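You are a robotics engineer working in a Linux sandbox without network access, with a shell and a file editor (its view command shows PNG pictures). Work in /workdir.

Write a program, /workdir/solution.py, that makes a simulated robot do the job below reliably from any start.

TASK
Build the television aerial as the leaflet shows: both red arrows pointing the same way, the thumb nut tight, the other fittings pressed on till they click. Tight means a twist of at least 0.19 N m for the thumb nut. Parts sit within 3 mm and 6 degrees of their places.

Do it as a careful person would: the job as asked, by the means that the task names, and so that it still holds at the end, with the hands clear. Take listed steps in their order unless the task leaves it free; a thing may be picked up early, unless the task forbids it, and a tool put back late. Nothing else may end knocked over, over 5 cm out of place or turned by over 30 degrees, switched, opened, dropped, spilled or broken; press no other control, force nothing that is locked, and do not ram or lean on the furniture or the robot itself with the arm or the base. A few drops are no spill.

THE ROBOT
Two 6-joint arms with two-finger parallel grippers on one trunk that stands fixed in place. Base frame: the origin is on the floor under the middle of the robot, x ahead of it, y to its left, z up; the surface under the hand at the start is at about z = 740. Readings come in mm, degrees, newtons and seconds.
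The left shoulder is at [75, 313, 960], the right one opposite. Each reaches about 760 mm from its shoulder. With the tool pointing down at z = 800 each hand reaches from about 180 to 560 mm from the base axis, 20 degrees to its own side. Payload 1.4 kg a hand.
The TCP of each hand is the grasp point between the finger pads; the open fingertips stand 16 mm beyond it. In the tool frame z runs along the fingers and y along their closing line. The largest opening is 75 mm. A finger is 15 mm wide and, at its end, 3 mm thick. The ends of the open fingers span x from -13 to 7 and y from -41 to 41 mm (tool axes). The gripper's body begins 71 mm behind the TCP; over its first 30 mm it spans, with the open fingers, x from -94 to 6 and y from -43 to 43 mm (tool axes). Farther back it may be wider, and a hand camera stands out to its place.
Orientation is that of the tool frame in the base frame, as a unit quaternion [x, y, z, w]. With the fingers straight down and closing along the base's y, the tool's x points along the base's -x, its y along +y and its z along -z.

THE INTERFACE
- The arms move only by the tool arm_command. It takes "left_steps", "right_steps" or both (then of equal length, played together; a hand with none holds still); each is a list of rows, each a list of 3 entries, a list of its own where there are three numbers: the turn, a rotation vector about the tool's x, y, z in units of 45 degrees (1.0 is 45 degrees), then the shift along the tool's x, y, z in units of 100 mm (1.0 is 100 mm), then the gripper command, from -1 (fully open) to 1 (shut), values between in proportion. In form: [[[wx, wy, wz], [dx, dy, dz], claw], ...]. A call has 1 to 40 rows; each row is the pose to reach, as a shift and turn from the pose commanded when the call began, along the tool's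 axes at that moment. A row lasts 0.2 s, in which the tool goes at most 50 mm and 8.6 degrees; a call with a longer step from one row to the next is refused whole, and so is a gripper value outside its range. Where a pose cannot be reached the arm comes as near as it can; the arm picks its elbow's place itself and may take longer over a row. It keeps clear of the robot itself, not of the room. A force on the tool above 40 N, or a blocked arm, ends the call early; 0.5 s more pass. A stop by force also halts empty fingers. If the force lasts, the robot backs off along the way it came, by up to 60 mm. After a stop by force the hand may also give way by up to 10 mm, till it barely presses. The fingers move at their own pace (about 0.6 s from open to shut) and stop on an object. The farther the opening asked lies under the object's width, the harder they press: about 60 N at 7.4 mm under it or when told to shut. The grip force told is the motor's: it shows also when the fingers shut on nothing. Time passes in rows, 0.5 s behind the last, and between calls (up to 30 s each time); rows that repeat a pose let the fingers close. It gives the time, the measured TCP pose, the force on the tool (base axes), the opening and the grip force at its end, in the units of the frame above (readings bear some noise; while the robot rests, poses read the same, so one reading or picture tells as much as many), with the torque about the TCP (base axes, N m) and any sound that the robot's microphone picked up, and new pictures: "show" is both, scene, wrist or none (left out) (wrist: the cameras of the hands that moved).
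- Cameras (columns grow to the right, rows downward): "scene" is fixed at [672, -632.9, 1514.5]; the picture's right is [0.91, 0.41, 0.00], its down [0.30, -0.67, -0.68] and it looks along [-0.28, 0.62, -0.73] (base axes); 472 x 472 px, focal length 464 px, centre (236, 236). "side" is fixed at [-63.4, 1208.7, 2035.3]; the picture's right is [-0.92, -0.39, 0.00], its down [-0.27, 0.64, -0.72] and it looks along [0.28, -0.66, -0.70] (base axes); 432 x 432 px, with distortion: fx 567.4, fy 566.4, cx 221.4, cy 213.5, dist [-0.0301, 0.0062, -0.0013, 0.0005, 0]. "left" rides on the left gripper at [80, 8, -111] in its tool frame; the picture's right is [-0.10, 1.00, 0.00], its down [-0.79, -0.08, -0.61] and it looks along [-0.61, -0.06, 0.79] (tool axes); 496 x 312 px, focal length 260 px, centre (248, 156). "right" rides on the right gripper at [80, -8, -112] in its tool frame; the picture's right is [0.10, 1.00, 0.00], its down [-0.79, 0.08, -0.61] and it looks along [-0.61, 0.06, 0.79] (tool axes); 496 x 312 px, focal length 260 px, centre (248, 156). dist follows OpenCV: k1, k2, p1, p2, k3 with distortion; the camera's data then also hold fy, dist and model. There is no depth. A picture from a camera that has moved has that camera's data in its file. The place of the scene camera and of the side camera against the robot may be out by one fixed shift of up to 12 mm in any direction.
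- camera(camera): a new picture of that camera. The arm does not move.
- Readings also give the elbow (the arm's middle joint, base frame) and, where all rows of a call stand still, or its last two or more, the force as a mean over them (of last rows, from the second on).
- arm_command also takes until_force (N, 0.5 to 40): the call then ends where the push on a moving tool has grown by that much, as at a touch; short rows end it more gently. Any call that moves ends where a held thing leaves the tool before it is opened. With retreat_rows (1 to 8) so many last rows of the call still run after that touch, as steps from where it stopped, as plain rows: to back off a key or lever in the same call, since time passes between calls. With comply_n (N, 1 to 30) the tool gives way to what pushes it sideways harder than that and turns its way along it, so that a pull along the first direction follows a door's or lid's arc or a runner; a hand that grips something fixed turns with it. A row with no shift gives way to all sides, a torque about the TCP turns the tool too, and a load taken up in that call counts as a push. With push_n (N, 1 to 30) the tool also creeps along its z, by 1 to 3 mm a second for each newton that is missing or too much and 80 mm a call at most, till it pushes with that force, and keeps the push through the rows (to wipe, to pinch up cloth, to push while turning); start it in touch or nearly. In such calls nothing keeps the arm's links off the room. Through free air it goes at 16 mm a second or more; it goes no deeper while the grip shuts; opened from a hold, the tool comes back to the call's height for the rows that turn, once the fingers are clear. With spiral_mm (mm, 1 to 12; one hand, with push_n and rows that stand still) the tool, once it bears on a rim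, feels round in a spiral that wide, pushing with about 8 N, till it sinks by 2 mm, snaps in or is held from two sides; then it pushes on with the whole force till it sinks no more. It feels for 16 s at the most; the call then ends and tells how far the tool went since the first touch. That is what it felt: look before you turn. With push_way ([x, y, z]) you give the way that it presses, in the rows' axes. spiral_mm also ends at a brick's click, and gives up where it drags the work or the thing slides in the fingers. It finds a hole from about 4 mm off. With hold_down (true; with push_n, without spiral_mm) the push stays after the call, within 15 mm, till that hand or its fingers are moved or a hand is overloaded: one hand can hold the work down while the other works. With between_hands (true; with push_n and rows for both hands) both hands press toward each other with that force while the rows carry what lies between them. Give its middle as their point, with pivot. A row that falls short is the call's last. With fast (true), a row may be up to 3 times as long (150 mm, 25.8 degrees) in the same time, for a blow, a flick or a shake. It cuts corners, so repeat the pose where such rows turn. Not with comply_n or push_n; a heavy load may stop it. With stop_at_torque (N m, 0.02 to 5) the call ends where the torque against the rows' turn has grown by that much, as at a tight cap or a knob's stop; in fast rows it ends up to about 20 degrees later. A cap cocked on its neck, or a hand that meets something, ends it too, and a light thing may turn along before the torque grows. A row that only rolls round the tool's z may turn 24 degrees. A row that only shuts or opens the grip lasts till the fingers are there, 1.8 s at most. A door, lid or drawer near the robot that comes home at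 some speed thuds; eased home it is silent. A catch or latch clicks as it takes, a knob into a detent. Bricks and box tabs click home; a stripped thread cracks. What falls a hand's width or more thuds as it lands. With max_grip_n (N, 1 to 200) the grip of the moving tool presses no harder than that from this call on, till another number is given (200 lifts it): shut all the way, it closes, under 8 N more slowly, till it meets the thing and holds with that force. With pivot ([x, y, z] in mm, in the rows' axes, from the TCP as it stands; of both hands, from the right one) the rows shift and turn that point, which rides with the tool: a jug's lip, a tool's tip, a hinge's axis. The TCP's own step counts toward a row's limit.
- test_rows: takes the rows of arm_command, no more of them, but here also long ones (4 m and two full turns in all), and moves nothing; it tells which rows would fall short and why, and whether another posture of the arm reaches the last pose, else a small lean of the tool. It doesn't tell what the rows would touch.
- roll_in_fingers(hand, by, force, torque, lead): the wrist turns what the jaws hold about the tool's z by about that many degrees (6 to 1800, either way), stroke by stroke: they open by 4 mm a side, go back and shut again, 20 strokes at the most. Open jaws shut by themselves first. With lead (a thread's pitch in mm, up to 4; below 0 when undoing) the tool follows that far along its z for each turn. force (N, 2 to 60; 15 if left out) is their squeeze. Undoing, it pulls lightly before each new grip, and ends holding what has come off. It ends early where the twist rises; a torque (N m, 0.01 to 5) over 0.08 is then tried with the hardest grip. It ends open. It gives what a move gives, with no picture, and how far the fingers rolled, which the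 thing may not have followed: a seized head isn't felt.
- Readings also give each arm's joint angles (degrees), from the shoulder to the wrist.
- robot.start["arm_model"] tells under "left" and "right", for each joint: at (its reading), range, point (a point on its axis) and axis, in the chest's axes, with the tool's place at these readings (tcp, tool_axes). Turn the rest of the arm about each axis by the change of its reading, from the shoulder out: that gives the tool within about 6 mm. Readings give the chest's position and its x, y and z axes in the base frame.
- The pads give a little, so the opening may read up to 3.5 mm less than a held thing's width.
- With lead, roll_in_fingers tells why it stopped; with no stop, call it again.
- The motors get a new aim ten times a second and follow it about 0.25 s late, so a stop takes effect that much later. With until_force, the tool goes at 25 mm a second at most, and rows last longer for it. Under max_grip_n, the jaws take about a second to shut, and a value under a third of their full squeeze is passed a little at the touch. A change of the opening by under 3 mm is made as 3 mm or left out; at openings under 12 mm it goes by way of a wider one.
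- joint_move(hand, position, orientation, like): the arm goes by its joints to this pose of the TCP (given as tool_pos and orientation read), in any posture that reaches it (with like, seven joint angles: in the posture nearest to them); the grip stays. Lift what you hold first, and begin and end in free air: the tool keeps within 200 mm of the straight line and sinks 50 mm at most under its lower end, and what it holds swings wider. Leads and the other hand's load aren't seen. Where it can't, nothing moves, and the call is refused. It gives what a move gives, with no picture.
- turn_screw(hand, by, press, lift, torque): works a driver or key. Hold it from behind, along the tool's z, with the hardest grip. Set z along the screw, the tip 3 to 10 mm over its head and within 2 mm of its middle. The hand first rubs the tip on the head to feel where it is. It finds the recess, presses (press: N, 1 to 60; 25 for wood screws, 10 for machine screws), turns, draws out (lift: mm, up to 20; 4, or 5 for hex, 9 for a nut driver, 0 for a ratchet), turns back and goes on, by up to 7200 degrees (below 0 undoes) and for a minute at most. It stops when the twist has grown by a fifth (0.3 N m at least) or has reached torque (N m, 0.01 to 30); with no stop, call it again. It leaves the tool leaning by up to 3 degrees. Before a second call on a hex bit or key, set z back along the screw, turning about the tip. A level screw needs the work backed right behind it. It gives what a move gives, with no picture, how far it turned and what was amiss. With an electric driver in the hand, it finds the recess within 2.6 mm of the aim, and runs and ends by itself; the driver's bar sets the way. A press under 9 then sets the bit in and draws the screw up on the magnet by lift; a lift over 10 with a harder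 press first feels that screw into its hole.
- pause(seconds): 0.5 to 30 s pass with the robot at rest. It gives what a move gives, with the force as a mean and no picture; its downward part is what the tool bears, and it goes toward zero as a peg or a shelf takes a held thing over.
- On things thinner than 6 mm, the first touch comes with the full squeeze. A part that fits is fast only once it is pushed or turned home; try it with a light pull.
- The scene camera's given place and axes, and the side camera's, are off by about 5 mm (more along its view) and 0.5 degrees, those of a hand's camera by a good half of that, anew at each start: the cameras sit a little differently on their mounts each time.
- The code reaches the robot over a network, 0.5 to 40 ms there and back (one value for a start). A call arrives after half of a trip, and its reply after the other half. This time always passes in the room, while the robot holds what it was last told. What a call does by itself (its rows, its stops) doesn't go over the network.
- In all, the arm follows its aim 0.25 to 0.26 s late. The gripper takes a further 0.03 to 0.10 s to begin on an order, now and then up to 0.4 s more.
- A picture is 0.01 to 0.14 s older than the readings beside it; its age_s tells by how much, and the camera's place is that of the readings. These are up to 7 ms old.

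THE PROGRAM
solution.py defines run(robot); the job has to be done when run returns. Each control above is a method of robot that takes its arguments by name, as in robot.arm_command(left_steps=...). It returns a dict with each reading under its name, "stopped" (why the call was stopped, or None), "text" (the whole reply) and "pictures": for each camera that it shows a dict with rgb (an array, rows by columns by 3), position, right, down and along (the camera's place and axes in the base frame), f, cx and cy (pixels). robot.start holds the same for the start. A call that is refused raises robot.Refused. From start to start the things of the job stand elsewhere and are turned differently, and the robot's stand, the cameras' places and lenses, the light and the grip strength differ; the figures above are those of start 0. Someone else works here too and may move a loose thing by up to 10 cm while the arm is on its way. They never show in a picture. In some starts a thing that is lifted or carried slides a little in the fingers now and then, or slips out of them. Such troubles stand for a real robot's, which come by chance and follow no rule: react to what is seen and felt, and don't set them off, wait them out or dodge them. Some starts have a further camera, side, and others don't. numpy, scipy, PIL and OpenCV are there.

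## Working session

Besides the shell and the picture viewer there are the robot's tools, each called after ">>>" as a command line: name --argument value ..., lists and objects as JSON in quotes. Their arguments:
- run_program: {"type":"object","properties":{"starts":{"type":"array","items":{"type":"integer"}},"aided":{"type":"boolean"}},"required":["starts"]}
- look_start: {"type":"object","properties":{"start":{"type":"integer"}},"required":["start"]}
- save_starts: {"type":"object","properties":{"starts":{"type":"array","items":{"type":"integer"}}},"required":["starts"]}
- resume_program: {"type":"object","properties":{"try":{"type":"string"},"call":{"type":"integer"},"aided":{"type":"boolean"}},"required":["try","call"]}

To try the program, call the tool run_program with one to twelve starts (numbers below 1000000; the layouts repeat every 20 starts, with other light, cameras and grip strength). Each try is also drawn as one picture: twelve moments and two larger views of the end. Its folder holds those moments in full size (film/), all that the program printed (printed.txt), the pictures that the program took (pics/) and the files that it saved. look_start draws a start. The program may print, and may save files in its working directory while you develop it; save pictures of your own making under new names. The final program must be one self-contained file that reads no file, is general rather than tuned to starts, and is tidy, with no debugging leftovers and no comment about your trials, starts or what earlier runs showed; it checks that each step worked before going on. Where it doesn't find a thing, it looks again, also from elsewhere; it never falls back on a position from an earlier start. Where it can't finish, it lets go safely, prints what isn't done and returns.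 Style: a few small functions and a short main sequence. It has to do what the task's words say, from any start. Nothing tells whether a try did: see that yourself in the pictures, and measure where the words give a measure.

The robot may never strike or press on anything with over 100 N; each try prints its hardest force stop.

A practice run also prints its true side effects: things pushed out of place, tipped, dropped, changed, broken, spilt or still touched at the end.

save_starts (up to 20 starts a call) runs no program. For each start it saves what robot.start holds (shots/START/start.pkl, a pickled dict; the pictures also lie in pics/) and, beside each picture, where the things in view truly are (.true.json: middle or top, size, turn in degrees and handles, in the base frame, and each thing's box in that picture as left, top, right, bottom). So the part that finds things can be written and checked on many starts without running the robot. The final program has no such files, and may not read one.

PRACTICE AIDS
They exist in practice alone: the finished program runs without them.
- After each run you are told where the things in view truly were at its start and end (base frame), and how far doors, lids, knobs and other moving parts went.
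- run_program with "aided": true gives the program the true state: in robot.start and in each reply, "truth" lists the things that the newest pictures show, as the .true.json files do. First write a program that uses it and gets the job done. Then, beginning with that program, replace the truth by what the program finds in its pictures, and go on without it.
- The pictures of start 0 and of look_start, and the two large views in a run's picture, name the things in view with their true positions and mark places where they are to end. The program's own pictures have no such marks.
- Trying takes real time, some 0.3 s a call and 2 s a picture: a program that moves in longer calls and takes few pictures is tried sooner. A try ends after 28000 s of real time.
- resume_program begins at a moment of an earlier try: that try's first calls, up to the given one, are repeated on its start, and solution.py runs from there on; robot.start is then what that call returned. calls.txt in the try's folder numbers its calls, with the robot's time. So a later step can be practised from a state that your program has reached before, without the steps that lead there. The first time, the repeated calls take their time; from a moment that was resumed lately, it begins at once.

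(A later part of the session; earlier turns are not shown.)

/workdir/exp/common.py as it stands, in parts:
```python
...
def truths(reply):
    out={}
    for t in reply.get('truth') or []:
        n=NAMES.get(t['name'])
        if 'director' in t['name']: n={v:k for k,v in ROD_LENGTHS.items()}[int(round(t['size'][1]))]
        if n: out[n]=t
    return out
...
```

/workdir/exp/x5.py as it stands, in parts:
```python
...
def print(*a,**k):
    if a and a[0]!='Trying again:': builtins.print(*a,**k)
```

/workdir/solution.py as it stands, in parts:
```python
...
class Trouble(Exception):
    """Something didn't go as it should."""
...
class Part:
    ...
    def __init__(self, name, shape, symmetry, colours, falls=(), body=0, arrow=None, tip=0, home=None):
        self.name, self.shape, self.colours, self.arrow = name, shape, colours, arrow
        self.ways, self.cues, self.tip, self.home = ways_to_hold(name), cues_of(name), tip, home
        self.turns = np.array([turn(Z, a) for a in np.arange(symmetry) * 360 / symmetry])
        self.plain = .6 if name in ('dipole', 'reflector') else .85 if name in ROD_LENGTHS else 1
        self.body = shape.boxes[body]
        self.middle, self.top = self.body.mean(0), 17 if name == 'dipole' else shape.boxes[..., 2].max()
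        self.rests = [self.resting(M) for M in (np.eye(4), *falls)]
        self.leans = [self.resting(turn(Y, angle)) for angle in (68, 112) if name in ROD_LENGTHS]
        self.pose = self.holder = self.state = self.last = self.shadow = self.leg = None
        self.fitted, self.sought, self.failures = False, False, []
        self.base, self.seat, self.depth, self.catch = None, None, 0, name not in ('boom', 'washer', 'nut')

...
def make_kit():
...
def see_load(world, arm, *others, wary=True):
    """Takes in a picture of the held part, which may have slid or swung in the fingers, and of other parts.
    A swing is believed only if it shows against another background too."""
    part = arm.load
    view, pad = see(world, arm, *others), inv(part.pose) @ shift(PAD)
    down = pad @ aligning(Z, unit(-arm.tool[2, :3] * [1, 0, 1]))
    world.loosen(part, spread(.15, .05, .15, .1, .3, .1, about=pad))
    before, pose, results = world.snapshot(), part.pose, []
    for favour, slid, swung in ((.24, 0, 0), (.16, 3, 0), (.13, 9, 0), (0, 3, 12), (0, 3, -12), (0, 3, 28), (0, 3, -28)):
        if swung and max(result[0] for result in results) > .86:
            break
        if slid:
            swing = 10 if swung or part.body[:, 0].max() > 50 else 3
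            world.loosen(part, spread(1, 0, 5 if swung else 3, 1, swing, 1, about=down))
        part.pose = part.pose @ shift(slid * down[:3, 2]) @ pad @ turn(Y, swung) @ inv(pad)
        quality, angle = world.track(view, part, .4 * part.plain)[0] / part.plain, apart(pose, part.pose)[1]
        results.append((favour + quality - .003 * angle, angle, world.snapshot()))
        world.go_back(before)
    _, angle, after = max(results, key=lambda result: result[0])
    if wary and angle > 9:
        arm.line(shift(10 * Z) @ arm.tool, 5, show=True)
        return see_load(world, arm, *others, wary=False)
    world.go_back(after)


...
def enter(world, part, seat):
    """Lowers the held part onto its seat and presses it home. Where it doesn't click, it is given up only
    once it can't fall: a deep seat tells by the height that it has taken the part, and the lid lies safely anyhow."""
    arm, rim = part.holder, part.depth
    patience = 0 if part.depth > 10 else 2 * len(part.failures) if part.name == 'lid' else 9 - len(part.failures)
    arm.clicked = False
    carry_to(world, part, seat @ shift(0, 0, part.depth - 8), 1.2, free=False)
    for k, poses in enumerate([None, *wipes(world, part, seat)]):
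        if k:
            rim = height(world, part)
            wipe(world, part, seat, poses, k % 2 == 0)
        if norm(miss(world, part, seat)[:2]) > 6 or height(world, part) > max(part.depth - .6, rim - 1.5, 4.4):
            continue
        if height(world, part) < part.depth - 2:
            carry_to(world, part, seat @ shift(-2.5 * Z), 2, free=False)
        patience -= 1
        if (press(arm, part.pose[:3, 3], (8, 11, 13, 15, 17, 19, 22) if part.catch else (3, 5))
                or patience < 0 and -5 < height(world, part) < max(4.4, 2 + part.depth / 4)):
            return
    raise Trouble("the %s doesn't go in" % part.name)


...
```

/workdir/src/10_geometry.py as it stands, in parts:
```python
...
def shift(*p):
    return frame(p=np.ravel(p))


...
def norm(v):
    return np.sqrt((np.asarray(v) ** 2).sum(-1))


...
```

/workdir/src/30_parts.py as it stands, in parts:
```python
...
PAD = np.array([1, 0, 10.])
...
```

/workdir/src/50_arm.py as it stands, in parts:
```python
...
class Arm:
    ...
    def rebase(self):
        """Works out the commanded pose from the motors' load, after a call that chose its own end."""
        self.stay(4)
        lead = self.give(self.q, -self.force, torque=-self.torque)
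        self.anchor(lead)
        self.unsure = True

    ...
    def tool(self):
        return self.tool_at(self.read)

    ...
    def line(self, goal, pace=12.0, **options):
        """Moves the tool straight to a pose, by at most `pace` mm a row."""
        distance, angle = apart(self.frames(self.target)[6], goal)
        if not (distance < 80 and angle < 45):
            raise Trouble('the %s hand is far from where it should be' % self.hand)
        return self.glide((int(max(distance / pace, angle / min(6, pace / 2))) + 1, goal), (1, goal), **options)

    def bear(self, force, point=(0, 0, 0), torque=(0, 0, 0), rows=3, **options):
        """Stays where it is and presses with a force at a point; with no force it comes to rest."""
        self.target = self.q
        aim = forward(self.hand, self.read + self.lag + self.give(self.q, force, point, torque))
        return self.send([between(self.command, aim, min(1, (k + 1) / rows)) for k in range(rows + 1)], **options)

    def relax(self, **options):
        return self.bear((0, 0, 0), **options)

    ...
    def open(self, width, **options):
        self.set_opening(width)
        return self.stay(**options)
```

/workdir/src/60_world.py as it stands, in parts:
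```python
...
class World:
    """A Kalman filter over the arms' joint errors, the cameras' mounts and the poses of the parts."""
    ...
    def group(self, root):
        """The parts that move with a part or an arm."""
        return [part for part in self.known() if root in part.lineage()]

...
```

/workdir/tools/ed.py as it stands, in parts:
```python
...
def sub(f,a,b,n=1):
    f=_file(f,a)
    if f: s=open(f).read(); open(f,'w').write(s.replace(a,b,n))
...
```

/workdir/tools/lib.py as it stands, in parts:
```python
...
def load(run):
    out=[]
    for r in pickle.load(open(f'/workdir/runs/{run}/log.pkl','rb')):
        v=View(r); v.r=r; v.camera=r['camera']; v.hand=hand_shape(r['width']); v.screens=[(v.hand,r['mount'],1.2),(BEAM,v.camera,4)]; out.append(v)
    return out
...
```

```bash
cd /workdir && sed -n 70,140p exp/dbg.py | cut -c1-260; cat exp/r1.py; sed -n 68,79p runs/067_start121/log.txt | cut -c1-200; python3 - <<'E'
import glob,re
for f in sorted(glob.glob('/workdir/runs/0[4-6]*/log.txt')):
    L=open(f).read().split('\n'); on=False; seg=[]
    for l in L:
        if 'plan washer' in l and 'final' in l: on=True; seg=[]
        elif on and ('SITS washer' in l or 'SAVED washer' in l or ' plan ' in l):
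            print(f.split('/')[-2][:12],'wipes',sum('wipe' in s for s in seg),[re.sub(r'\s+',' ',s)[:70] for s in seg if 'enter' in s or 'TROUB' in s.upper()]); on=False
        elif on: seg.append(l)
E
```

```text
def qs(): return '#%d '%(len(LOG)-1)+' '.join('%s%.2f'%q for q in dict(QS).items() if q[1] and q[0] not in('fitt','rod '))
def seat_of(world,part):
    now=world.where(part); seat=min(world.where(part.base)@part.seat@part.turns,key=lambda M:apart(M,now)[1])
    return seat@turn(Z,yaw_of(inv(seat)@now)) if len(part.turns)>2 else seat
def err(w,p): return gap(seat_of(w,p),w.where(p))*D
wrap('survey',lambda r,w:say('survey',*[est(w,p) for p in w.parts.values()]))
wrap('examine',lambda r,w,p:say('examine',r,est(w,p),tru(p.name),'#%d'%(len(LOG)-1),FIT[0] and 'q%.2f lead%.2f odds%.1f n%d'%(FIT[0].quality,min(FIT[0].lead,9),FIT[0].odds,len(FIT[0].views))) or FIT.__setitem__(0,None))
FIT=[None]; wrap('find',lambda r,*a,**k:FIT.__setitem__(0,r))
REH=[0]
def _plan(R,w,p):
    r=R[0]
    if not REH[0] and r: say('plan',p.name,r.arm.hand,'final' if r.settled is None else ('stage',r.target[:3,3].round(),round(r.settled[2,2],1)),r.width,r.openings,r.arm.solve(w.where(p)@r.grip).round(),r.arm.solve(r.target@r.grip).round(),'cpu%.1f'%plan.cpu)
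wrap('plan',_plan)
wrap('choose_place',lambda r,*a:(REH.__setitem__(0,0),say('place',a[-1],r,'cpu%.0f'%choose_place.cpu)),lambda *a:REH.__setitem__(0,1))
wrap('recover',None,lambda w,p,t:say('TROUBLE',t,est(w,p),tru(p.name)))
wrap('holds_fast',lambda r,p:say('  fast',r,err(W[0],p),tru(p.name)))
wrap('twist',lambda r,w,a,g,y,l,**o:o.get('free',1) or say('  twist',round(y[0]),round(y[-1]),round(l,1),a.torque,a.force,tru('nut')))
wrap('confirm',lambda r,w,p:say('  confirm',r,qs(),err(w,p)))
wrap('see',lambda r,w,a,*p,**k:p and not a.load and say('  see',qs()))
wrap('see_load',lambda r,w,a,*p,**k:say('  load',qs(),gap(a.grip0,a.load.pose)*D,a.width))
wrap('take_hold',lambda r,w,a,p,g:(setattr(a,'grip0',p.pose),say('  hold',a.width,a.force,gap(inv(g),p.pose)*D)))
def rel(w,p):
    B=w.parts['boom'] if p.base.name in('boom','dipole') else w.parts['foot']; b=B.name
    if p.name not in TH or b not in TH: return ''
    return 'estErr',(centre(w,p)-centre(w,B)-np.subtract(TH[p.name]['centre'],TH[b]['centre'])).round(1)
_sl=see_load
def see_load(w,a,*o,**k):
    _sl(w,a,*o,**k)
    if o: OUT[-1]+=' '+str(rel(w,a.load)[1:])
wrap('hover',lambda r,w,p,g:say('  above',miss(w,p,g)*D,(p.holder.target-p.holder.q)))
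wrap('wipe',lambda r,w,p,*x:say('  wiped',err(w,p),p.holder.force),lambda w,p,*x:say('  rim',err(w,p),p.holder.force,tru(p.name)))
wrap('tamp',lambda r,w,p:say('  tamped',r,err(w,p),tru(p.name)))
if globals().get('LOUD'):
    _fo=Arm.follow; Arm.follow=lambda *a,**k:_fo(*a,**k) or True
wrap('enter',lambda r,w,p,*a:say('  entered',err(w,p),p.holder.force))
wrap('press',lambda r,a,*x:say('  pressed',r,a.load and err(W[0],a.load)))
wrap('fit_on',lambda r,w,p,*l:say('SITS',est(w,p),tru(p.name),err(w,p)))
wrap('slide_foot',lambda r,w,path,a,g,*x:say('slid',a.hand,path[0],path[-1],'slant%d'%np.degrees(np.arccos(-g[2,2])),est(w,w.parts['foot']),tru('foot')))
def save(w,tag=''):
    S=dict(P=w.P,area=w.area,fence=w.fence,tag=tag,TH=TH,arms=[{k:v for k,v in vars(a).items() if k not in('robot','reply','view','load')} for a in w.arms],
           parts={n:(p.pose,p.last,getattr(p.holder,'name',None),p.fitted) for n,p in w.parts.items()})
    say('SAVED',tag,'call',len(TAPE)-1)
    if not globals().get('LOUD'): pickle.dump(S,open('state_%.1f.pkl'%now(),'wb'))
def load_state(w,f):
    S=pickle.load(open(f,'rb')); w.P,w.area,w.fence=S['P'],S['area'],S['fence']; TH.update(S['TH'])
    for a,d in zip(w.arms,S['arms']): vars(a).update(d)
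    for n,(pose,last,h,*f) in S['parts'].items(): p=w.parts[n]; p.pose,p.last,p.holder,p.fitted=pose,last,h and w.parts[h],f[0] if f else bool(h)
    return S['tag']
def restore(robot):
    w=W[0]=World(robot if globals().get('LOUD') else Recorder(robot)); t=robot.start['t']
    if t<5: return w,None
    fs=[(abs(float(f.split('state_')[1][:-4])-t),f) for f in glob.glob('/workdir/runs/*/state_*.pkl')]
    fs=[(d+sum(abs(np.subtract(a['read'],b.read)).max() for a,b in zip(pickle.load(open(f,'rb'))['arms'],w.arms)),f) for d,f in fs if d<6]
    d,f=min(fs,key=lambda x:(round(x[0],1),[-ord(c) for c in x[1]])); print('restored',f,round(d,2))
    assert d<8
    reads=[a.read for a in w.arms]; tag=load_state(w,f)
    for a,q in zip(w.arms,reads): a.read=q
    return w,tag
def run(robot):
    try:
        w,tag=restore(robot); K=w.parts
        steps=[('survey',lambda:survey(w))]+[(n,lambda n=n:persist(w,K[n],move)) for n in ORDER]; steps.insert(2,('foot',lambda:persist(w,K['foot'],bring_foot)))
        names=[s[0] for s in steps]
        for n,f in steps[names.index(tag)+1 if tag else 0:names.index(LAST)+1]: f(); save(w,n)
        if 'after' in globals(): after(w)
        stand_clear(w)
    except Exception as e: globals()['T0']+=100; say(''.join(l for l in traceback.format_exc().splitlines(True) if '^^' not in l)); print(repr(e))
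    finally: dump()
LAST='white'
 319.6   see #41 foot0.69 wash0.89
 321.3   see #42 foot0.66 wash0.87
 325.0   hold 24.2 [ 0.8 -0.1  3.4] [-0.01  0.04 -1.69  0.03  0.01  0.  ]
 327.7   load #43 foot0.72 wash0.87 [-0.14 -0.08  0.14  0.17  0.51  0.01] 24.2
 339.3   load #44 foot0.92 mast0.66 boom0.83 wash0.55 [-0.08 -0.21  0.28 -0.32  0.24 -0.  ] 24.2 (array([ 1.1, -0.2,  0.2]),)
 341.1   load #45 foot0.88 mast0.75 boom0.80 wash0.44 [-0.05 -0.37  0.32 -0.44  0.21 -0.02] 24.2 (array([ 0.9, -0.4,  0.2]),)
 342.6   load #46 foot0.89 mast0.72 boom0.82 wash0.44 [-0.03 -0.48  0.39 -0.51  0.14 -0.01] 24.2 (array([ 0.8, -0.2, -0.1]),)
 347.0   above [-0.14  0.37  0.97  0.19 -0.09  0.18] [-0.04  0.09  0.02  0.05 -0.08  0.18]
 355.1   pressed False [-0.24  0.37 -0.95  0.86 -0.05  0.  ]
 355.1   entered [-0.24  0.37 -0.95  0.86 -0.05  0.  ] [1.2 0.5 0.1]
 358.0   confirm True #47 foot0.88 mast0.74 boom0.80 wash0.82 [-0.37 -0.42 -0.2  -0.2   0.1   0.  ]
 358.0 SITS washer(492 22 872 y79 t2) T(494 21 873 y19 t0 z870) [-0.37 -0.42 -0.2  -0.2   0.1   0.  ]
044_start26 wipes 0 [' 346.8 entered [-0.22 -0.32 -1.37 -0.1 -0.34 -0. ] [-0.8 -0.9 -1.2]']
044_start27 wipes 0 [' 327.5 entered [ 0.01 -0.94 0.07 0.21 0.23 -0. ] [-0.9 -1.1 -2.1]']
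044_start33 wipes 0 [' 321.0 entered [ 1.04 -0.7 -1.17 1.09 -0.11 0. ] [1.7 1.4 0.5]']
044_start35 wipes 0 [' 429.6 entered [-0.28 0.02 0.61 -0.23 0.65 0. ] [2.7 2.1 2. ]']
044_start36 wipes 0 [' 339.9 entered [-0.7 -0.01 -1.03 -0.37 -0.93 -0. ] [-1.4 -0.9 -0.2]']
044_start37 wipes 0 [' 382.6 entered [-0.68 0.61 -0.06 0.38 -0.38 0. ] [-1.2 -0.9 0.2]']
045_start24 wipes 0 [' 302.2 entered [ 0.39 -0.89 1.44 -0.65 -0.4 -0. ] [-1.1 -0.8 -1.5]']
045_start29 wipes 0 [' 310.3 entered [-0.06 1.38 -0.01 0.2 -0.14 0. ] [1.3 1.5 0.3]']
045_start30 wipes 0 [' 344.4 entered [ 1.25 -0.23 -1.21 0.13 0.03 -0. ] [-0.8 -0.4 0.7]']
045_start31 wipes 0 [' 368.3 entered [-0.18 -0.17 0.4 0.45 0.16 -0. ] [-0.7 -1. -0.4]']
045_start36 wipes 0 [' 303.8 entered [-0.76 0.53 -0.3 -0.39 0.51 0. ] [-1. -1.3 0.5]']
045_start38 wipes 0 [' 338.2 entered [-0.1 0.33 0.2 -0.52 -0.05 -0. ] [-1.2 -1.3 1. ]']
045_start39 wipes 0 [' 471.1 entered [-0.65 0.15 -0.62 -0.64 -0.46 -0. ] [1.1 1.2 0.9]']
045_start43 wipes 0 [' 281.7 entered [ 0.87 -0.29 -0.06 0.46 0.06 -0. ] [-0.6 -0.2 -0.8]']
046_start40 wipes 0 [' 316.3 entered [-0.49 -1.15 1.78 0.24 0.51 -0. ] [-1.3 -0.4 -0.5]']
046_start41 wipes 0 [' 315.0 entered [ 0.85 1.49 -0.85 0.38 0.01 -0. ] [-3.6 -2.3 -1.2]']
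046_start42 wipes 0 [' 307.1 entered [-0.53 0.91 0.09 0.03 -0.07 0. ] [-0.3 -1.8 0.3]']
046_start45 wipes 0 [' 291.4 entered [ 0.5 1.87 -1.44 -0.17 0.1 0. ] [1.2 0.8 0.5]']
046_start46 wipes 0 [' 339.4 entered [ 0.51 1.31 -1.86 -0.26 0.2 0. ] [-0.4 0.9 1.1]']
046_start47 wipes 0 [' 358.1 entered [ 1.33 0.09 -0.92 0.38 0.06 -0. ] [-2.8 -3.8 0.5]']
046_start48 wipes 0 [' 314.1 entered [-0.91 -0.36 0.2 -0.32 -0.35 -0. ] [-0.2 2. 1.9]']
046_start54 wipes 0 [' 296.7 entered [-0.94 -1.75 -0.11 -0.11 -0.35 -0. ] [-0.2 -1.3 0.3]']
047_start49 wipes 0 [' 462.7 entered [ 0.18 0.32 -1.26 0.18 -0.09 0. ] [-0.2 0.3 1.1]']
047_start50 wipes 0 [' 488.4 entered [ 0.49 -0.49 -1.23 -0.04 -0.06 -0. ] [-0.6 0.3 0.3]']
047_start52 wipes 0 [' 421.8 entered [-0.08 -0.71 -0.2 0.53 -0.47 0. ] [0.1 0.3 1.1]']
047_start53 wipes 0 [' 454.1 entered [ 0.56 -0.27 0.17 -0.19 0.27 0. ] [1.4 0.5 2.3]']
047_start55 wipes 0 [' 501.0 entered [-1.21 -1.17 0.47 -0.66 -0.17 -0. ] [ 0.6 0.7 -0.4]']
047_start57 wipes 0 [' 433.1 entered [-0.11 0.28 -0.39 -0.22 -0.02 -0. ] [1.6 1.4 1.1]']
047_start62 wipes 0 [' 496.8 entered [ 0.68 -0.05 0.38 0.12 -0.16 0. ] [-1.8 -1.3 -0.2]']
060_start110 wipes 0 [' 304.1 entered [ 0.21 1.51 -0.72 -0.48 -0.04 -0. ] [-0.1 -0.2 0.9]']
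060_start111 wipes 0 [' 339.2 entered [ 1.04 1.39 -0.21 0.08 0.39 -0. ] [ 0.2 0.6 -0.9]']
060_start112 wipes 0 [' 288.8 entered [ 0.86 0.57 -1.06 0.21 0.02 -0. ] [3.7 1.9 1.3]']
060_start113 wipes 0 [' 345.7 entered [-0.3 0.45 -1.74 0.44 -0.59 0. ] [ 0.8 -0.4 1.5]']
060_start114 wipes 0 [' 294.4 entered [ 1.81 0.02 -0.46 0.03 0.52 -0. ] [-4.9 -4.7 -2.4]']
060_start115 wipes 0 [' 409.6 entered [ 0.4 0.75 1.61 0.39 0.01 -0. ] [ 0.3 0.2 -0.1]']
060_start116 wipes 0 [' 289.3 entered [-0.44 -0.18 0.96 0.4 -0.51 0. ] [-0.3 -1.4 -1.2]']
060_start117 wipes 0 [' 343.8 entered [-1.31 -0.59 -0.79 -0.29 -0.6 -0. ] [-1.8 -2.3 0.2]']
060_start118 wipes 0 [' 357.7 entered [ 0.6 -0.32 1.11 -0.68 0.31 0. ] [ 4.1 3.3 -0.2]']
067_start120 wipes 0 [' 311.9 entered [ 0.04 -1.96 -0.77 0.06 -0.6 0. ] [1.3 1.1 0.9]']
067_start121 wipes 0 [' 355.1 entered [-0.24 0.37 -0.95 0.86 -0.05 0. ] [1.2 0.5 0.1]']
067_start122 wipes 0 [' 305.6 entered [ 0.1 0.37 -0.65 0.09 -0.56 0. ] [3.1 4. 1.5]']
067_start123 wipes 0 [' 317.0 entered [-0.21 1.03 -0.71 0.11 0.28 -0. ] [ 0.4 -0.4 -1.2]']
067_start124 wipes 0 [' 349.7 entered [ 0.44 0.1 0.08 -0.71 0.01 0. ] [1.3 1.1 0.2]']
067_start128 wipes 1 [' 390.3 entered [ 0.16 -0.66 0.08 -0.21 0.56 0. ] [-1. -0.1 0.5]']
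067_start129 wipes 0 [' 328.8 entered [-0.01 -0.71 0.2 -0.21 -0.19 -0. ] [-2.3 -2.3 -0.2]']
067_start138 wipes 0 [' 355.3 entered [-0.14 -0.47 0.69 -0.08 0. 0. ] [-0.5 1.1 -0.2]']
067_start139 wipes 0 [' 367.2 entered [-0.19 -0.63 -0.4 -0.17 -0.22 -0. ] [-1. -0.8 0. ]']
```

```bash
cd /workdir && cat > exp/x11.py <<'E'
def run(robot):
    w=World(robot); a=w.arms[1]
    def tell(tag):
        r=robot.camera(camera='right'); T=truths(r)
        print(tag,r.get('t'),a.width,a.tool[:3,3].round(1),a.force,{n:(T[n]['centre'],T[n]['tilt'],T[n].get('foot_top_z')) for n in ('washer','boom') if n in T})
    tell('start')
    a.bear(-3*Z,PAD); tell('3N')
    a.bear(-5*Z,PAD); tell('5N')
    a.relax(); tell('relaxed')
    for d in (X,-X,Y,-Y):
        p=a.tool[:3,3].copy(); a.bear(5*d,PAD); print('side',d,(a.tool[:3,3]-p).round(1)); a.relax()
    tell('after')
E
./mk x11; cat exp/common.py | head -30; sed -n '172,190p' runs/072_start155/calls.txt; sed -n '/^class Arm/,/def sweep/p' src/50_arm.py | head -120
```

```text
import pickle
NAMES={'aerial foot':'foot','aerial boom':'boom','aerial mast':'mast','dipole lid':'lid','gain knob':'knob','loop dipole':'dipole','reflector grid':'reflector','thick washer':'washer','thumb nut':'nut'}
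def truths(reply):
    out={}
    for t in reply.get('truth') or []:
        n=NAMES.get(t['name'])
        if 'director' in t['name']: n={v:k for k,v in ROD_LENGTHS.items()}[int(round(t['size'][1]))]
        if n: out[n]=t
    return out
def truth_pose(n,t):
    M=shift(*t['centre'][:2],t['foot_top_z'][0])@turn(Z,t['yaw'])
    if n=='boom': M=M@shift(-3,0,0)
    return M
LOG=[]
def keep(view,tag,**k):
    a=view.arm
    LOG.append(dict(rgb=view.rgb,f=view.f,cx=view.centre[0]+.5,cy=view.centre[1]+.5,hand=a.hand,read=a.read.copy(),q=a.q.copy(),mount=a.mount.copy(),camera=view.camera.copy(),width=a.width,tag=tag,truth=truths(a.reply),t=a.reply['t'],**k))
def dump(): pickle.dump(LOG,open('log.pkl','wb'))
np.set_printoptions(precision=2,suppress=True,linewidth=170)
def aided_start(robot,views=6):
    w=World(robot); th=truths(robot.start)
    for a in w.arms:
        v=w.picture(a); print('mount',w.find_mount(v))
    for n,t in th.items(): w.put(w.parts[n],truth_pose(n,t),spread(.4,.4,.2,.05,.05,.4) if n=='foot' else spread(1.5,1.5,.3,.3,.3,1))
    foot=w.parts['foot']
    for a in w.arms:
        travel(w,a,rest(a.hand))
    for a in w.arms:
        dirs=[]
172 448.4 s arm_command
173 449.9 s arm_command
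174 459.2 s arm_command
175 460.9 s arm_command
176 462.4 s arm_command
177 463.7 s arm_command
178 464.6 s arm_command
179 465.6 s arm_command
180 466.5 s arm_command
181 469.3 s arm_command
182 470.6 s arm_command
183 472.0 s arm_command
184 473.3 s arm_command
185 474.9 s arm_command
186 475.8 s arm_command
187 477.8 s arm_command
188 479.3 s arm_command
189 482.8 s arm_command
190 484.4 s arm_command
class Arm:
    """One arm. Each true joint angle is the read one plus four errors: play, a fixed offset, a sag
    under the hand's weight and a drift over its range. The arm's base may be shifted too."""

    def __init__(self, robot, hand, state):
        self.robot, self.hand, self.state = robot, hand, state
        self.errors = np.array([0 * SAG, 0 * SAG, SAG, 0 * SAG])
        self.origin, self.mount = np.zeros(3), nominal_mount(hand)
        self.lag, self.way, self.travel = np.zeros(6), np.zeros(6), 0.0
        self.read, self.load, self.claw, self.clicked = None, None, -1.0, False
        self.view = self.white = self.held = None
        self.unsure = False
        self.take(robot.start)
        self.command, self.target = forward(hand, self.read), self.q

    def take(self, reply):
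        x = np.array(reply[self.hand + '_orientation'], float)
        pose = shift(reply[self.hand + '_tool_pos']) @ turn(unit(x[:3]), 2 * np.degrees(np.arctan2(norm(x[:3]), x[3])))
        q = inverse(self.hand, pose)
        if self.read is not None:
            self.travel += np.abs(q - self.read).max()
        self.read, self.reply, self.width = q, reply, reply[self.hand + '_width']
        self.force, self.torque = np.array(reply[self.hand + '_ft_force']), np.array(reply[self.hand + '_torque'])
        for sound in re.findall('snap|click|pop', ''.join(re.findall('^heard.*', reply['text'], re.M))):
            self.clicked = sound != 'pop'
        return reply

    def give(self, q, force, point=(0, 0, 0), torque=(0, 0, 0)):
        """How far the joints' aims must lead for the tool to press with a force at a point of its frame."""
        F = self.frames(q)
        moments = np.cross(apply(F[6], point) - F[:6, :3, 3], force) / 1000 + torque
        return (F[range(6), :3, JOINT_AXES] * moments).sum(1) / STIFFNESS

    def rebase(self):
        """Works out the commanded pose from the motors' load, after a call that chose its own end."""
        self.stay(4)
        lead = self.give(self.q, -self.force, torque=-self.torque)
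        self.anchor(lead)
        self.unsure = True

    def anchor(self, lead):
        self.command, self.target, self.lag = forward(self.hand, self.read + lead), self.q, np.zeros(6)

    def causes(self, q):
        """What each of the four errors is multiplied by in a posture."""
        F = np.array(chain(self.hand, q))
        arms, axes = apply(F[5], 90 * Z) - F[:6, :3, 3], F[range(6), :3, JOINT_AXES]
        levers = (axes[:, 1] * arms[:, 0] - axes[:, 0] * arms[:, 1] - [0, 350, 300, 0, 0, 0]) / 100
        return np.array([np.ones(6), np.ones(6), levers, (q - [0, 15, 100, 50, 0, 0]) / 60])

    def error(self, q):
        return (self.errors * self.causes(q)).sum(0)

    def frames(self, q):
        return shift(self.origin) @ np.array(chain(self.hand, q))

    def solve(self, G):
        return inverse(self.hand, shift(-self.origin) @ G)

    def leeway(self, q):
        """Degrees left before a joint's limit."""
        read = q - self.errors[1]
        return np.minimum(read - LOW, HIGH - read).min(-1)

    def tool_at(self, read):
        return self.frames(read + self.error(read))[6]

    @property
    def q(self):
        return self.read + self.error(self.read)

    @property
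    def tool(self):
        return self.tool_at(self.read)

    def call(self, rows, show=None, **options):
        if show:
            options['show'] = 'wrist'
        reply = self.take(self.robot.arm_command(**{self.hand + '_steps': rows}, **options))
        if self.load and self.width < max(self.held - 4, EMPTY):
            part, self.load = self.load, None
            self.rebase()
            if self.width > EMPTY:
                self.load, self.held = part, self.width
            raise Astray(part, 'has slipped')
        return reply

    def stay(self, rows=1, **options):
        return self.call([[[0, 0, 0], [0, 0, 0], self.claw]] * rows, **options)

    def send(self, aims, **options):
        """Commands tool poses, one a row, or more where a step is too long. False if the arm fell short."""
        poses = [self.command]
        for aim in aims:
            last = poses[-1]
            n = int(max(np.divide(apart(last, aim), (48, 8.3)))) + 1
            poses += [between(last, aim, (k + 1) / n) for k in range(n)]
        for k in range(1, len(poses), 40):
            steps = [gap(self.command, pose) for pose in poses[k:k + 40]]
            self.command = poses[k:k + 40][-1]
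            reply = self.call([[(np.degrees(g[3:]) / 45).tolist(), (g[:3] / 100).tolist(), self.claw] for g in steps],
                              **(options if k + 40 >= len(poses) else {}))
            if reply['stopped'] or 'out of reach' in reply['text']:
                self.rebase()
                return False
        return True

    def follow(self, targets, free=True, push=(0, 0, 0), point=(0, 0, 0), **options):
        """Runs through true joint angles, allowing for friction. What is out of reach is given up in reach,
        not in height. In free air the arm's lag is measured anew."""
        aims, last, error = [], self.target, self.error(self.read)
        for q in targets:
            self.way, last = np.where(np.abs(q - last) > .04, np.sign(q - last), self.way), q
            error = self.error(q - error)
            aim = q - error + self.lag + FRICTION * self.way + self.give(q, push, point)
            aim += max(0, LOW[2] - aim[2]) * BEND
            aims.append(forward(self.hand, np.clip(aim, LOW, HIGH)))
        self.target = last
        if not self.send(aims, **options):
            return False
```

>>> resume_program --try "072_start155" --call 181 --aided true

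```text
start 155: the program ran to its end; ended at 485 s after 16 calls; force stops 0; side effects: none; picture: runs/073_start155/film.png
truly, at the start (base frame, mm): aerial foot middle [563.0, 53.0, 759.0], turned 74.0 degrees; aerial boom middle [362.0, 15.0, 749.0], turned -94.0 degrees; thick washer middle [475.0, -289.0, 750.0], turned 37.0 degrees; aerial mast middle [462.0, -241.0, 815.0], turned -90.0 degrees; gain knob middle [488.0, -404.0, 756.0], turned 6.0 degrees; thumb nut middle [402.0, -331.0, 755.0], turned 90.0 degrees; reflector grid middle [637.0, -320.0, 797.0], turned 0.0 degrees; loop dipole middle [557.0, -320.0, 760.0], turned 0.0 degrees; dipole lid middle [452.0, -349.0, 754.0], turned 171.0 degrees; director rod middle [446.0, 322.0, 760.0], turned 1.0 degrees; director rod middle [646.0, 400.0, 751.0], turned 59.0 degrees; director rod middle [404.0, 321.0, 760.0], turned 1.0 degrees; director rod middle [516.0, 379.0, 755.0], turned 4.0 degrees; director rod middle [352.0, 338.0, 755.0], turned 11.0 degrees; director rod middle [488.0, 323.0, 760.0], turned 1.0 degrees; director rod middle [616.0, 280.0, 755.0], turned 15.0 degrees
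truly, at the end (base frame, mm): aerial foot middle [473.0, -27.0, 759.0], turned 81.0 degrees; aerial boom middle [474.0, -23.0, 868.0], turned 80.0 degrees; thick washer middle [473.0, -27.0, 873.0], turned -70.0 degrees; aerial mast middle [473.0, -27.0, 815.0], turned -99.0 degrees; gain knob middle [477.0, -90.0, 776.0], turned -46.0 degrees; thumb nut middle [402.0, -331.0, 755.0], turned 90.0 degrees; reflector grid middle [637.0, -320.0, 797.0], turned 0.0 degrees; loop dipole middle [557.0, -320.0, 760.0], turned 0.0 degrees; dipole lid middle [452.0, -349.0, 754.0], turned 171.0 degrees; director rod middle [446.0, 322.0, 760.0], turned 1.0 degrees; director rod middle [646.0, 400.0, 751.0], turned 59.0 degrees; director rod middle [404.0, 321.0, 760.0], turned 1.0 degrees; director rod middle [516.0, 379.0, 755.0], turned 4.0 degrees; director rod middle [352.0, 338.0, 755.0], turned 11.0 degrees; director rod middle [488.0, 323.0, 760.0], turned 1.0 degrees; director rod middle [616.0, 280.0, 755.0], turned 15.0 degrees
start None 23.4 [468.4 -14.6 905.7] [-0.5 -1.1 -0.2] {'washer': ([476.0, -28.0, 890.0], 17, [883.0, 897.0]), 'boom': ([473.0, -24.0, 868.0], 0, [858.0, 877.0])}
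3N None 74.5 [463.9 -14.8 892.4] [-3.4 -3.3 -0.5] {'washer': ([472.0, -27.0, 873.0], 0, [870.0, 875.0]), 'boom': ([473.0, -24.0, 868.0], 0, [858.0, 877.0])}
5N None 74.5 [462.2 -13.2 886.8] [-0.5 -0.8  2.6] {'washer': ([473.0, -26.0, 874.0], 6, [870.0, 878.0]), 'boom': ([474.0, -23.0, 869.0], 6, [838.0, 899.0])}
relaxed None 74.5 [463.8 -13.1 888.7] [-0.4  0.1  1.3] {'washer': ([473.0, -26.0, 874.0], 5, [870.0, 878.0]), 'boom': ([474.0, -23.0, 868.0], 5, [842.0, 895.0])}
side [1. 0. 0.] [23.2  1.5  9.1]
side [-1. -0. -0.] [-18.   -1.6  -8.9]
side [0. 1. 0.] [ 1.1 25.7  3.9]
side [-0. -1. -0.] [  0.1 -30.   -1.9]
after None 74.5 [471.  -18.3 888.7] [ 0.4 -0.1 -0.1] {'washer': ([473.0, -27.0, 873.0], 0, [870.0, 875.0]), 'boom': ([474.0, -23.0, 868.0], 0, [858.0, 877.0])}
```

```bash
cd /workdir; python3 - <<'E'
import json,numpy as np
for n in (201,202,207,209,211,212,224):
    j=json.load(open(f'/workdir/runs/072_start155/pics/{n}_right.json'))
    r,d,a=(np.array(j[k]) for k in ('right','down','along'))
    tz=-.61*d+.79*a; ty=r*1+.08*d+.06*a
    print(n,j['position'],'tool z',tz.round(2),'slant %.1f'%np.degrees(np.arccos(-tz[2]/np.linalg.norm(tz))),'y.z %.2f'%ty[2])
E
cat > exp/x11.py <<'E'
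def run(robot):
    w=World(robot); a=w.arms[1]; a.claw=1.0
    def tell(tag):
        r=robot.camera(camera='right'); T=truths(r)
        print(tag,a.width,a.tool[:3,3].round(1),a.force,{n:(T[n]['centre'],T[n]['tilt'],T[n].get('foot_top_z')) for n in ('washer','boom','foot') if n in T})
    def side():
        for f in (2.5,4):
            for s in (1,-1):
                p=a.tool[:3,3].copy(); d=s*a.tool[:3,1]; a.bear(f*d,PAD); print('side',f,s,(a.tool[:3,3]-p).round(1),round((a.tool[:3,3]-p)@d,1)); a.relax()
    a.rebase(); tell('start'); G=a.tool
    a.line(shift(-11*Z)@a.tool,1.2,free=False); tell('down')
    a.line(shift(-5*Z)@a.tool,2,free=False); tell('down2')
    a.bear(-3*Z,PAD); a.bear(-5*Z,PAD); a.relax(); tell('relaxed')
    side(); tell('after')
    a.line(G,3,free=False); tell('up'); a.open(41); tell('open')
    a.line(shift(-3,1,-16)@G,2,free=False); a.open(0); tell('regrip')
    a.bear(-3*Z,PAD); a.bear(-5*Z,PAD); a.relax(); side(); tell('after')
E
./mk x11
```

```text
201 [471.3, -232.2, 928.1] tool z [ 0.09  0.12 -0.99] slant 8.8 y.z 0.07
202 [473.6, -228.6, 901.6] tool z [ 0.1   0.12 -0.99] slant 9.0 y.z 0.07
207 [471.1, -226.0, 916.9] tool z [ 0.07  0.12 -0.99] slant 8.2 y.z 0.05
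209 [473.0, -225.1, 926.9] tool z [ 0.07  0.11 -0.99] slant 7.7 y.z 0.05
211 [491.9, -34.4, 1062.8] tool z [ 0.32 -0.19 -0.93] slant 22.0 y.z -0.06
212 [493.6, -32.8, 1050.2] tool z [ 0.32 -0.19 -0.93] slant 22.1 y.z -0.06
224 [480.5, -24.0, 1077.8] tool z [ 0.33 -0.19 -0.92] slant 22.5 y.z -0.07
```

>>> resume_program --try "072_start155" --call 181 --aided true

```text
start 155: the program ran to its end; ended at 513 s after 38 calls; force stops 0; side effects: ae boom is still touched; picture: runs/074_start155/film.png
truly, at the start (base frame, mm): aerial foot middle [563.0, 53.0, 759.0], turned 74.0 degrees; aerial boom middle [362.0, 15.0, 749.0], turned -94.0 degrees; thick washer middle [475.0, -289.0, 750.0], turned 37.0 degrees; aerial mast middle [462.0, -241.0, 815.0], turned -90.0 degrees; gain knob middle [488.0, -404.0, 756.0], turned 6.0 degrees; thumb nut middle [402.0, -331.0, 755.0], turned 90.0 degrees; reflector grid middle [637.0, -320.0, 797.0], turned 0.0 degrees; loop dipole middle [557.0, -320.0, 760.0], turned 0.0 degrees; dipole lid middle [452.0, -349.0, 754.0], turned 171.0 degrees; director rod middle [446.0, 322.0, 760.0], turned 1.0 degrees; director rod middle [646.0, 400.0, 751.0], turned 59.0 degrees; director rod middle [404.0, 321.0, 760.0], turned 1.0 degrees; director rod middle [516.0, 379.0, 755.0], turned 4.0 degrees; director rod middle [352.0, 338.0, 755.0], turned 11.0 degrees; director rod middle [488.0, 323.0, 760.0], turned 1.0 degrees; director rod middle [616.0, 280.0, 755.0], turned 15.0 degrees
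truly, at the end (base frame, mm): aerial foot middle [473.0, -27.0, 759.0], turned 81.0 degrees; aerial boom middle [473.0, -24.0, 868.0], turned 84.0 degrees; thick washer middle [371.0, -45.0, 742.0], turned -147.0 degrees; aerial mast middle [473.0, -27.0, 815.0], turned -99.0 degrees; gain knob middle [477.0, -90.0, 776.0], turned -46.0 degrees; thumb nut middle [402.0, -331.0, 755.0], turned 90.0 degrees; reflector grid middle [637.0, -320.0, 797.0], turned 0.0 degrees; loop dipole middle [557.0, -320.0, 760.0], turned 0.0 degrees; dipole lid middle [452.0, -349.0, 754.0], turned 171.0 degrees; director rod middle [446.0, 322.0, 760.0], turned 1.0 degrees; director rod middle [646.0, 400.0, 751.0], turned 59.0 degrees; director rod middle [404.0, 321.0, 760.0], turned 1.0 degrees; director rod middle [516.0, 379.0, 755.0], turned 4.0 degrees; director rod middle [352.0, 338.0, 755.0], turned 11.0 degrees; director rod middle [488.0, 323.0, 760.0], turned 1.0 degrees; director rod middle [616.0, 280.0, 755.0], turned 15.0 degrees
start 23.4 [468.4 -14.6 905.7] [-0.2 -0.6 -0.8] {'washer': ([476.0, -28.0, 890.0], 17, [883.0, 897.0]), 'boom': ([473.0, -24.0, 868.0], 0, [858.0, 877.0]), 'foot': ([473.0, -27.0, 759.0], 0, [740.0, 779.0])}
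down 23.4 [466.8 -17.3 900.8] [0.7 2.4 5.6] {'washer': ([474.0, -31.0, 886.0], 17, [878.0, 893.0]), 'boom': ([473.0, -24.0, 868.0], 0, [858.0, 877.0]), 'foot': ([473.0, -27.0, 759.0], 0, [740.0, 779.0])}
down2 23.4 [466.  -17.6 900.7] [-3.8 -3.9  2.5] {'washer': ([474.0, -31.0, 886.0], 18, [878.0, 893.0]), 'boom': ([473.0, -24.0, 868.0], 0, [858.0, 877.0]), 'foot': ([473.0, -27.0, 759.0], 0, [740.0, 779.0])}
relaxed 23.4 [465.1 -18.2 901.4] [-0.3  1.5  0.5] {'washer': ([473.0, -31.0, 886.0], 18, [878.0, 893.0]), 'boom': ([473.0, -24.0, 868.0], 0, [858.0, 877.0]), 'foot': ([473.0, -27.0, 759.0], 0, [740.0, 779.0])}
side 2.5 1 [-4.6 -6.  -0.2] 7.6
side 2.5 -1 [2.  3.3 0.3] 3.9
side 4 1 [-15.1 -23.8  -8.8] 28.5
side 4 -1 [ 9.4 11.7  1.7] 14.8
after 23.4 [453.1 -40.6 890.6] [1.3 0.8 1.2] {'washer': ([460.0, -56.0, 876.0], 19, [868.0, 883.0]), 'boom': ([473.0, -24.0, 868.0], 0, [857.0, 878.0]), 'foot': ([473.0, -27.0, 759.0], 0, [740.0, 779.0])}
up 23.4 [458.8 -27.7 898.8] [-2.4 -2.9 -0.5] {'washer': ([466.0, -44.0, 883.0], 17, [876.0, 890.0]), 'boom': ([473.0, -23.0, 868.0], 0, [858.0, 877.0]), 'foot': ([473.0, -27.0, 759.0], 0, [740.0, 779.0])}
open 41.0 [453.9 -33.5 899.7] [-2.9 -2.1  0.6] {'washer': ([465.0, -46.0, 873.0], 0, [870.0, 875.0]), 'boom': ([473.0, -24.0, 868.0], 0, [858.0, 877.0]), 'foot': ([473.0, -27.0, 759.0], 0, [740.0, 779.0])}
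regrip 0.0 [461.9 -22.8 894.4] [-0.8 -1.3  1.5] {'washer': ([467.0, -46.0, 873.0], 0, [870.0, 875.0]), 'boom': ([473.0, -24.0, 868.0], 0, [858.0, 877.0]), 'foot': ([473.0, -27.0, 759.0], 0, [740.0, 779.0])}
side 2.5 1 [ -7.7 -13.4  -1.5] 15.3
side 2.5 -1 [5.4 5.5 1. ] 7.7
side 4 1 [-14.5 -21.1  -5. ] 25.6
side 4 -1 [6.4 7.7 0.3] 10.0
after 0.0 [446.  -55.9 883.6] [0.4 0.8 0.4] {'washer': ([371.0, -45.0, 742.0], 180, [740.0, 745.0]), 'boom': ([473.0, -24.0, 868.0], 1, [854.0, 882.0]), 'foot': ([473.0, -27.0, 759.0], 0, [740.0, 779.0])}
```

```bash
cd /workdir && python3 - <<'E'
import glob,re,collections,numpy as np
for f in sorted(glob.glob('/workdir/runs/0[4-6]*/log.txt')):
    cur=None; mx=0; rims=0
    for l in open(f):
        m=re.search(r' plan (\w+) ',l)
        if m or 'SAVED' in l:
            if cur and (mx>7 or rims>3): print(f.split('/')[-2],cur,w,'swing %.0f'%mx,'rims',rims,end=' | ')
            cur=m and m.group(1); mx=rims=0
            w=re.search(r' ([\d.]+) \[',l.split(')')[-1]); w=w and w.group(1)
        elif '  load' in l:
            v=re.search(r'\[([^\]]*)\]',l).group(1).split()
            mx=max(mx,abs(float(v[4])))
        elif ' rim ' in l: rims+=1
E
echo
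```

```text
044_start35 red 20 swing 7 rims 0 | 044_start35 green 20 swing 17 rims 7 | 044_start37 red 20 swing 8 rims 0 | 044_start37 orange 20 swing 7 rims 0 | 045_start24 white 20 swing 10 rims 0 | 045_start24 white 20 swing 17 rims 0 | 045_start30 nut 26.3 swing 14 rims 0 | 045_start30 blue 14 swing 1 rims 4 | 046_start46 orange 14 swing 1 rims 6 | 046_start47 blue 20 swing 6 rims 6 | 047_start49 purple 20 swing 1 rims 4 | 047_start49 white 20 swing 0 rims 8 | 047_start52 purple 20 swing 9 rims 0 | 047_start52 purple 20 swing 14 rims 0 | 047_start52 white 20 swing 7 rims 0 | 047_start52 white 20 swing 10 rims 0 | 047_start53 dipole 35.6 swing 1 rims 8 | 047_start53 dipole 35.6 swing 1 rims 8 | 047_start53 dipole 35.6 swing 1 rims 8 | 047_start53 dipole 35.6 swing 1 rims 8 | 047_start53 dipole 35.6 swing 0 rims 8 | 047_start53 dipole 35.6 swing 1 rims 8 | 047_start53 dipole 35.6 swing 0 rims 5 | 047_start53 dipole 35.6 swing 1 rims 5 | 047_start53 dipole 35.6 swing 0 rims 8 | 047_start53 dipole 35.6 swing 0 rims 8 | 047_start53 reflector 9.6 swing 0 rims 8 | 047_start53 reflector 9.6 swing 1 rims 8 | 047_start53 reflector 15 swing 0 rims 8 | 047_start53 reflector 9.6 swing 0 rims 8 | 047_start53 reflector 15 swing 0 rims 8 | 047_start53 reflector 9.6 swing 1 rims 8 | 047_start53 reflector 15 swing 0 rims 8 | 047_start53 reflector 9.6 swing 0 rims 8 | 047_start53 reflector 9.6 swing 0 rims 8 | 047_start53 reflector 15 swing 1 rims 8 | 047_start53 reflector 15 swing 1 rims 8 | 047_start53 red 20 swing 16 rims 0 | 047_start53 red 20 swing 23 rims 0 | 047_start53 red 14 swing 1 rims 8 | 047_start53 red 14 swing 1 rims 8 | 047_start53 red 20 swing 3 rims 8 | 047_start53 red 14 swing 0 rims 8 | 047_start53 red 14 swing 0 rims 8 | 047_start53 red 20 swing 1 rims 8 | 047_start53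 orange 14 swing 0 rims 4 | 047_start53 yellow 14 swing 1 rims 5 | 047_start53 yellow 14 swing 0 rims 4 | 047_start53 yellow 20 swing 2 rims 4 | 047_start53 yellow 14 swing 0 rims 4 | 047_start55 mast 24.6 swing 0 rims 5 | 047_start55 dipole 35.6 swing 0 rims 8 | 047_start55 dipole 35.6 swing 1 rims 8 | 047_start55 dipole 35.6 swing 1 rims 8 | 047_start55 dipole 35.6 swing 0 rims 8 | 047_start55 dipole 35.6 swing 1 rims 8 | 047_start55 dipole 35.6 swing 2 rims 8 | 047_start55 dipole 35.6 swing 0 rims 8 | 047_start55 dipole 35.6 swing 1 rims 8 | 047_start55 dipole 35.6 swing 1 rims 8 | 047_start55 reflector 15 swing 1 rims 8 | 047_start55 reflector 9.6 swing 2 rims 7 | 047_start55 reflector 15 swing 0 rims 8 | 047_start55 reflector 9.6 swing 1 rims 8 | 047_start55 reflector 9.6 swing 0 rims 8 | 047_start55 reflector 9.6 swing 0 rims 8 | 047_start55 reflector 9.6 swing 0 rims 8 | 047_start55 reflector 9.6 swing 1 rims 8 | 047_start55 reflector 15 swing 1 rims 8 | 047_start55 red 20 swing 3 rims 8 | 047_start55 red 14 swing 0 rims 6 | 047_start55 red 14 swing 0 rims 7 | 047_start55 orange 20 swing 8 rims 0 | 047_start55 orange 20 swing 2 rims 8 | 047_start55 orange 20 swing 3 rims 6 | 047_start57 white 20 swing 8 rims 0 | 047_start57 white 20 swing 12 rims 3 | 047_start62 red 20 swing 8 rims 0 | 060_start110 white 20 swing 10 rims 0 | 060_start110 white 20 swing 15 rims 0 | 060_start112 white 20 swing 7 rims 0 | 060_start112 white 20 swing 12 rims 0 | 060_start113 blue 14 swing 1 rims 4 | 060_start113 white 20 swing 10 rims 0 | 060_start113 white 20 swing 9 rims 2 | 067_start121 orange 14 swing 0 rims 4 | 067_start124 red 20 swing 7 rims 0 | 067_start124 white 20 swing 9 rims 0 | 067_start124 white 20 swing 14 rims 0 | 067_start139 blue 20 swing 15 rims 0 | 067_start139 blue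 20 swing 16 rims 0 | 067_start139 white 14 swing 0 rims 6 | 
```

```bash
cd /workdir && python3 - <<'E'
exec(open('/workdir/tools/ed.py').read())
sub('82','''    A swing is believed only if it shows against another background too."""''','''    A swing is believed only if it shows against another background too. The washer is taken to stay as it was
    gripped: it is balanced, and its round, shiny outline tells little of its tilt."""''')
sub('82','''    for favour, slid, swung in ((.24, 0, 0), (.16, 3, 0), (.13, 9, 0), (0, 3, 12), (0, 3, -12), (0, 3, 28), (0, 3, -28)):
''','''    changes = (.24, 0, 0), (.16, 3, 0), (.13, 9, 0), (0, 3, 12), (0, 3, -12), (0, 3, 28), (0, 3, -28)
    for favour, slid, swung in changes[:1 if part.name == 'washer' else None]:
''')
sub('82','''    once it can't fall: a deep seat tells by the height that it has taken the part, and the lid lies safely anyhow."""
    arm, rim = part.holder, part.depth
    patience = 0 if part.depth > 10 else 2 * len(part.failures) if part.name == 'lid' else 9 - len(part.failures)
    arm.clicked = False
''','''    once it can't fall: a deep seat tells by the height that it has taken the part, and the lid lies safely anyhow.
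    Any other part is let go without a click only after several grips have failed to press it home."""
    arm, rim = part.holder, part.depth
    patience = 0 if part.depth > 10 else 2 * len(part.failures) if part.name == 'lid' else 9 if part.refusals < 3 else 4
    arm.clicked = False
''')
sub('82','''            return
    raise Trouble("the %s doesn't go in" % part.name)''','''            return
    part.refusals += 1
    raise Trouble("the %s doesn't go in" % part.name)''')
sub('30','self.fitted, self.sought, self.failures = False, False, []','self.fitted, self.sought, self.failures, self.refusals = False, False, [], 0')
E
./mk && diff exp/bak/solution_069.py solution.py; grep -n "see_load\|enter(" src/86_nut.py src/84_foot.py; python3 -c "
import solution as s; k=s.make_kit(); print(k['blue'].refusals)"
```

```text
470c470
<         self.fitted, self.sought, self.failures = False, False, []
---
>         self.fitted, self.sought, self.failures, self.refusals = False, False, [], 0
1876c1876,1877
<     A swing is believed only if it shows against another background too."""
---
>     A swing is believed only if it shows against another background too. The washer is taken to stay as it was
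>     gripped: it is balanced, and its round, shiny outline tells little of its tilt."""
1882c1883,1884
<     for favour, slid, swung in ((.24, 0, 0), (.16, 3, 0), (.13, 9, 0), (0, 3, 12), (0, 3, -12), (0, 3, 28), (0, 3, -28)):
---
>     changes = (.24, 0, 0), (.16, 3, 0), (.13, 9, 0), (0, 3, 12), (0, 3, -12), (0, 3, 28), (0, 3, -28)
>     for favour, slid, swung in changes[:1 if part.name == 'washer' else None]:
2025c2027,2028
<     once it can't fall: a deep seat tells by the height that it has taken the part, and the lid lies safely anyhow."""
---
>     once it can't fall: a deep seat tells by the height that it has taken the part, and the lid lies safely anyhow.
>     Any other part is let go without a click only after several grips have failed to press it home."""
2027c2030
<     patience = 0 if part.depth > 10 else 2 * len(part.failures) if part.name == 'lid' else 9 - len(part.failures)
---
>     patience = 0 if part.depth > 10 else 2 * len(part.failures) if part.name == 'lid' else 9 if part.refusals < 3 else 4
2041a2045
>     part.refusals += 1
0
```

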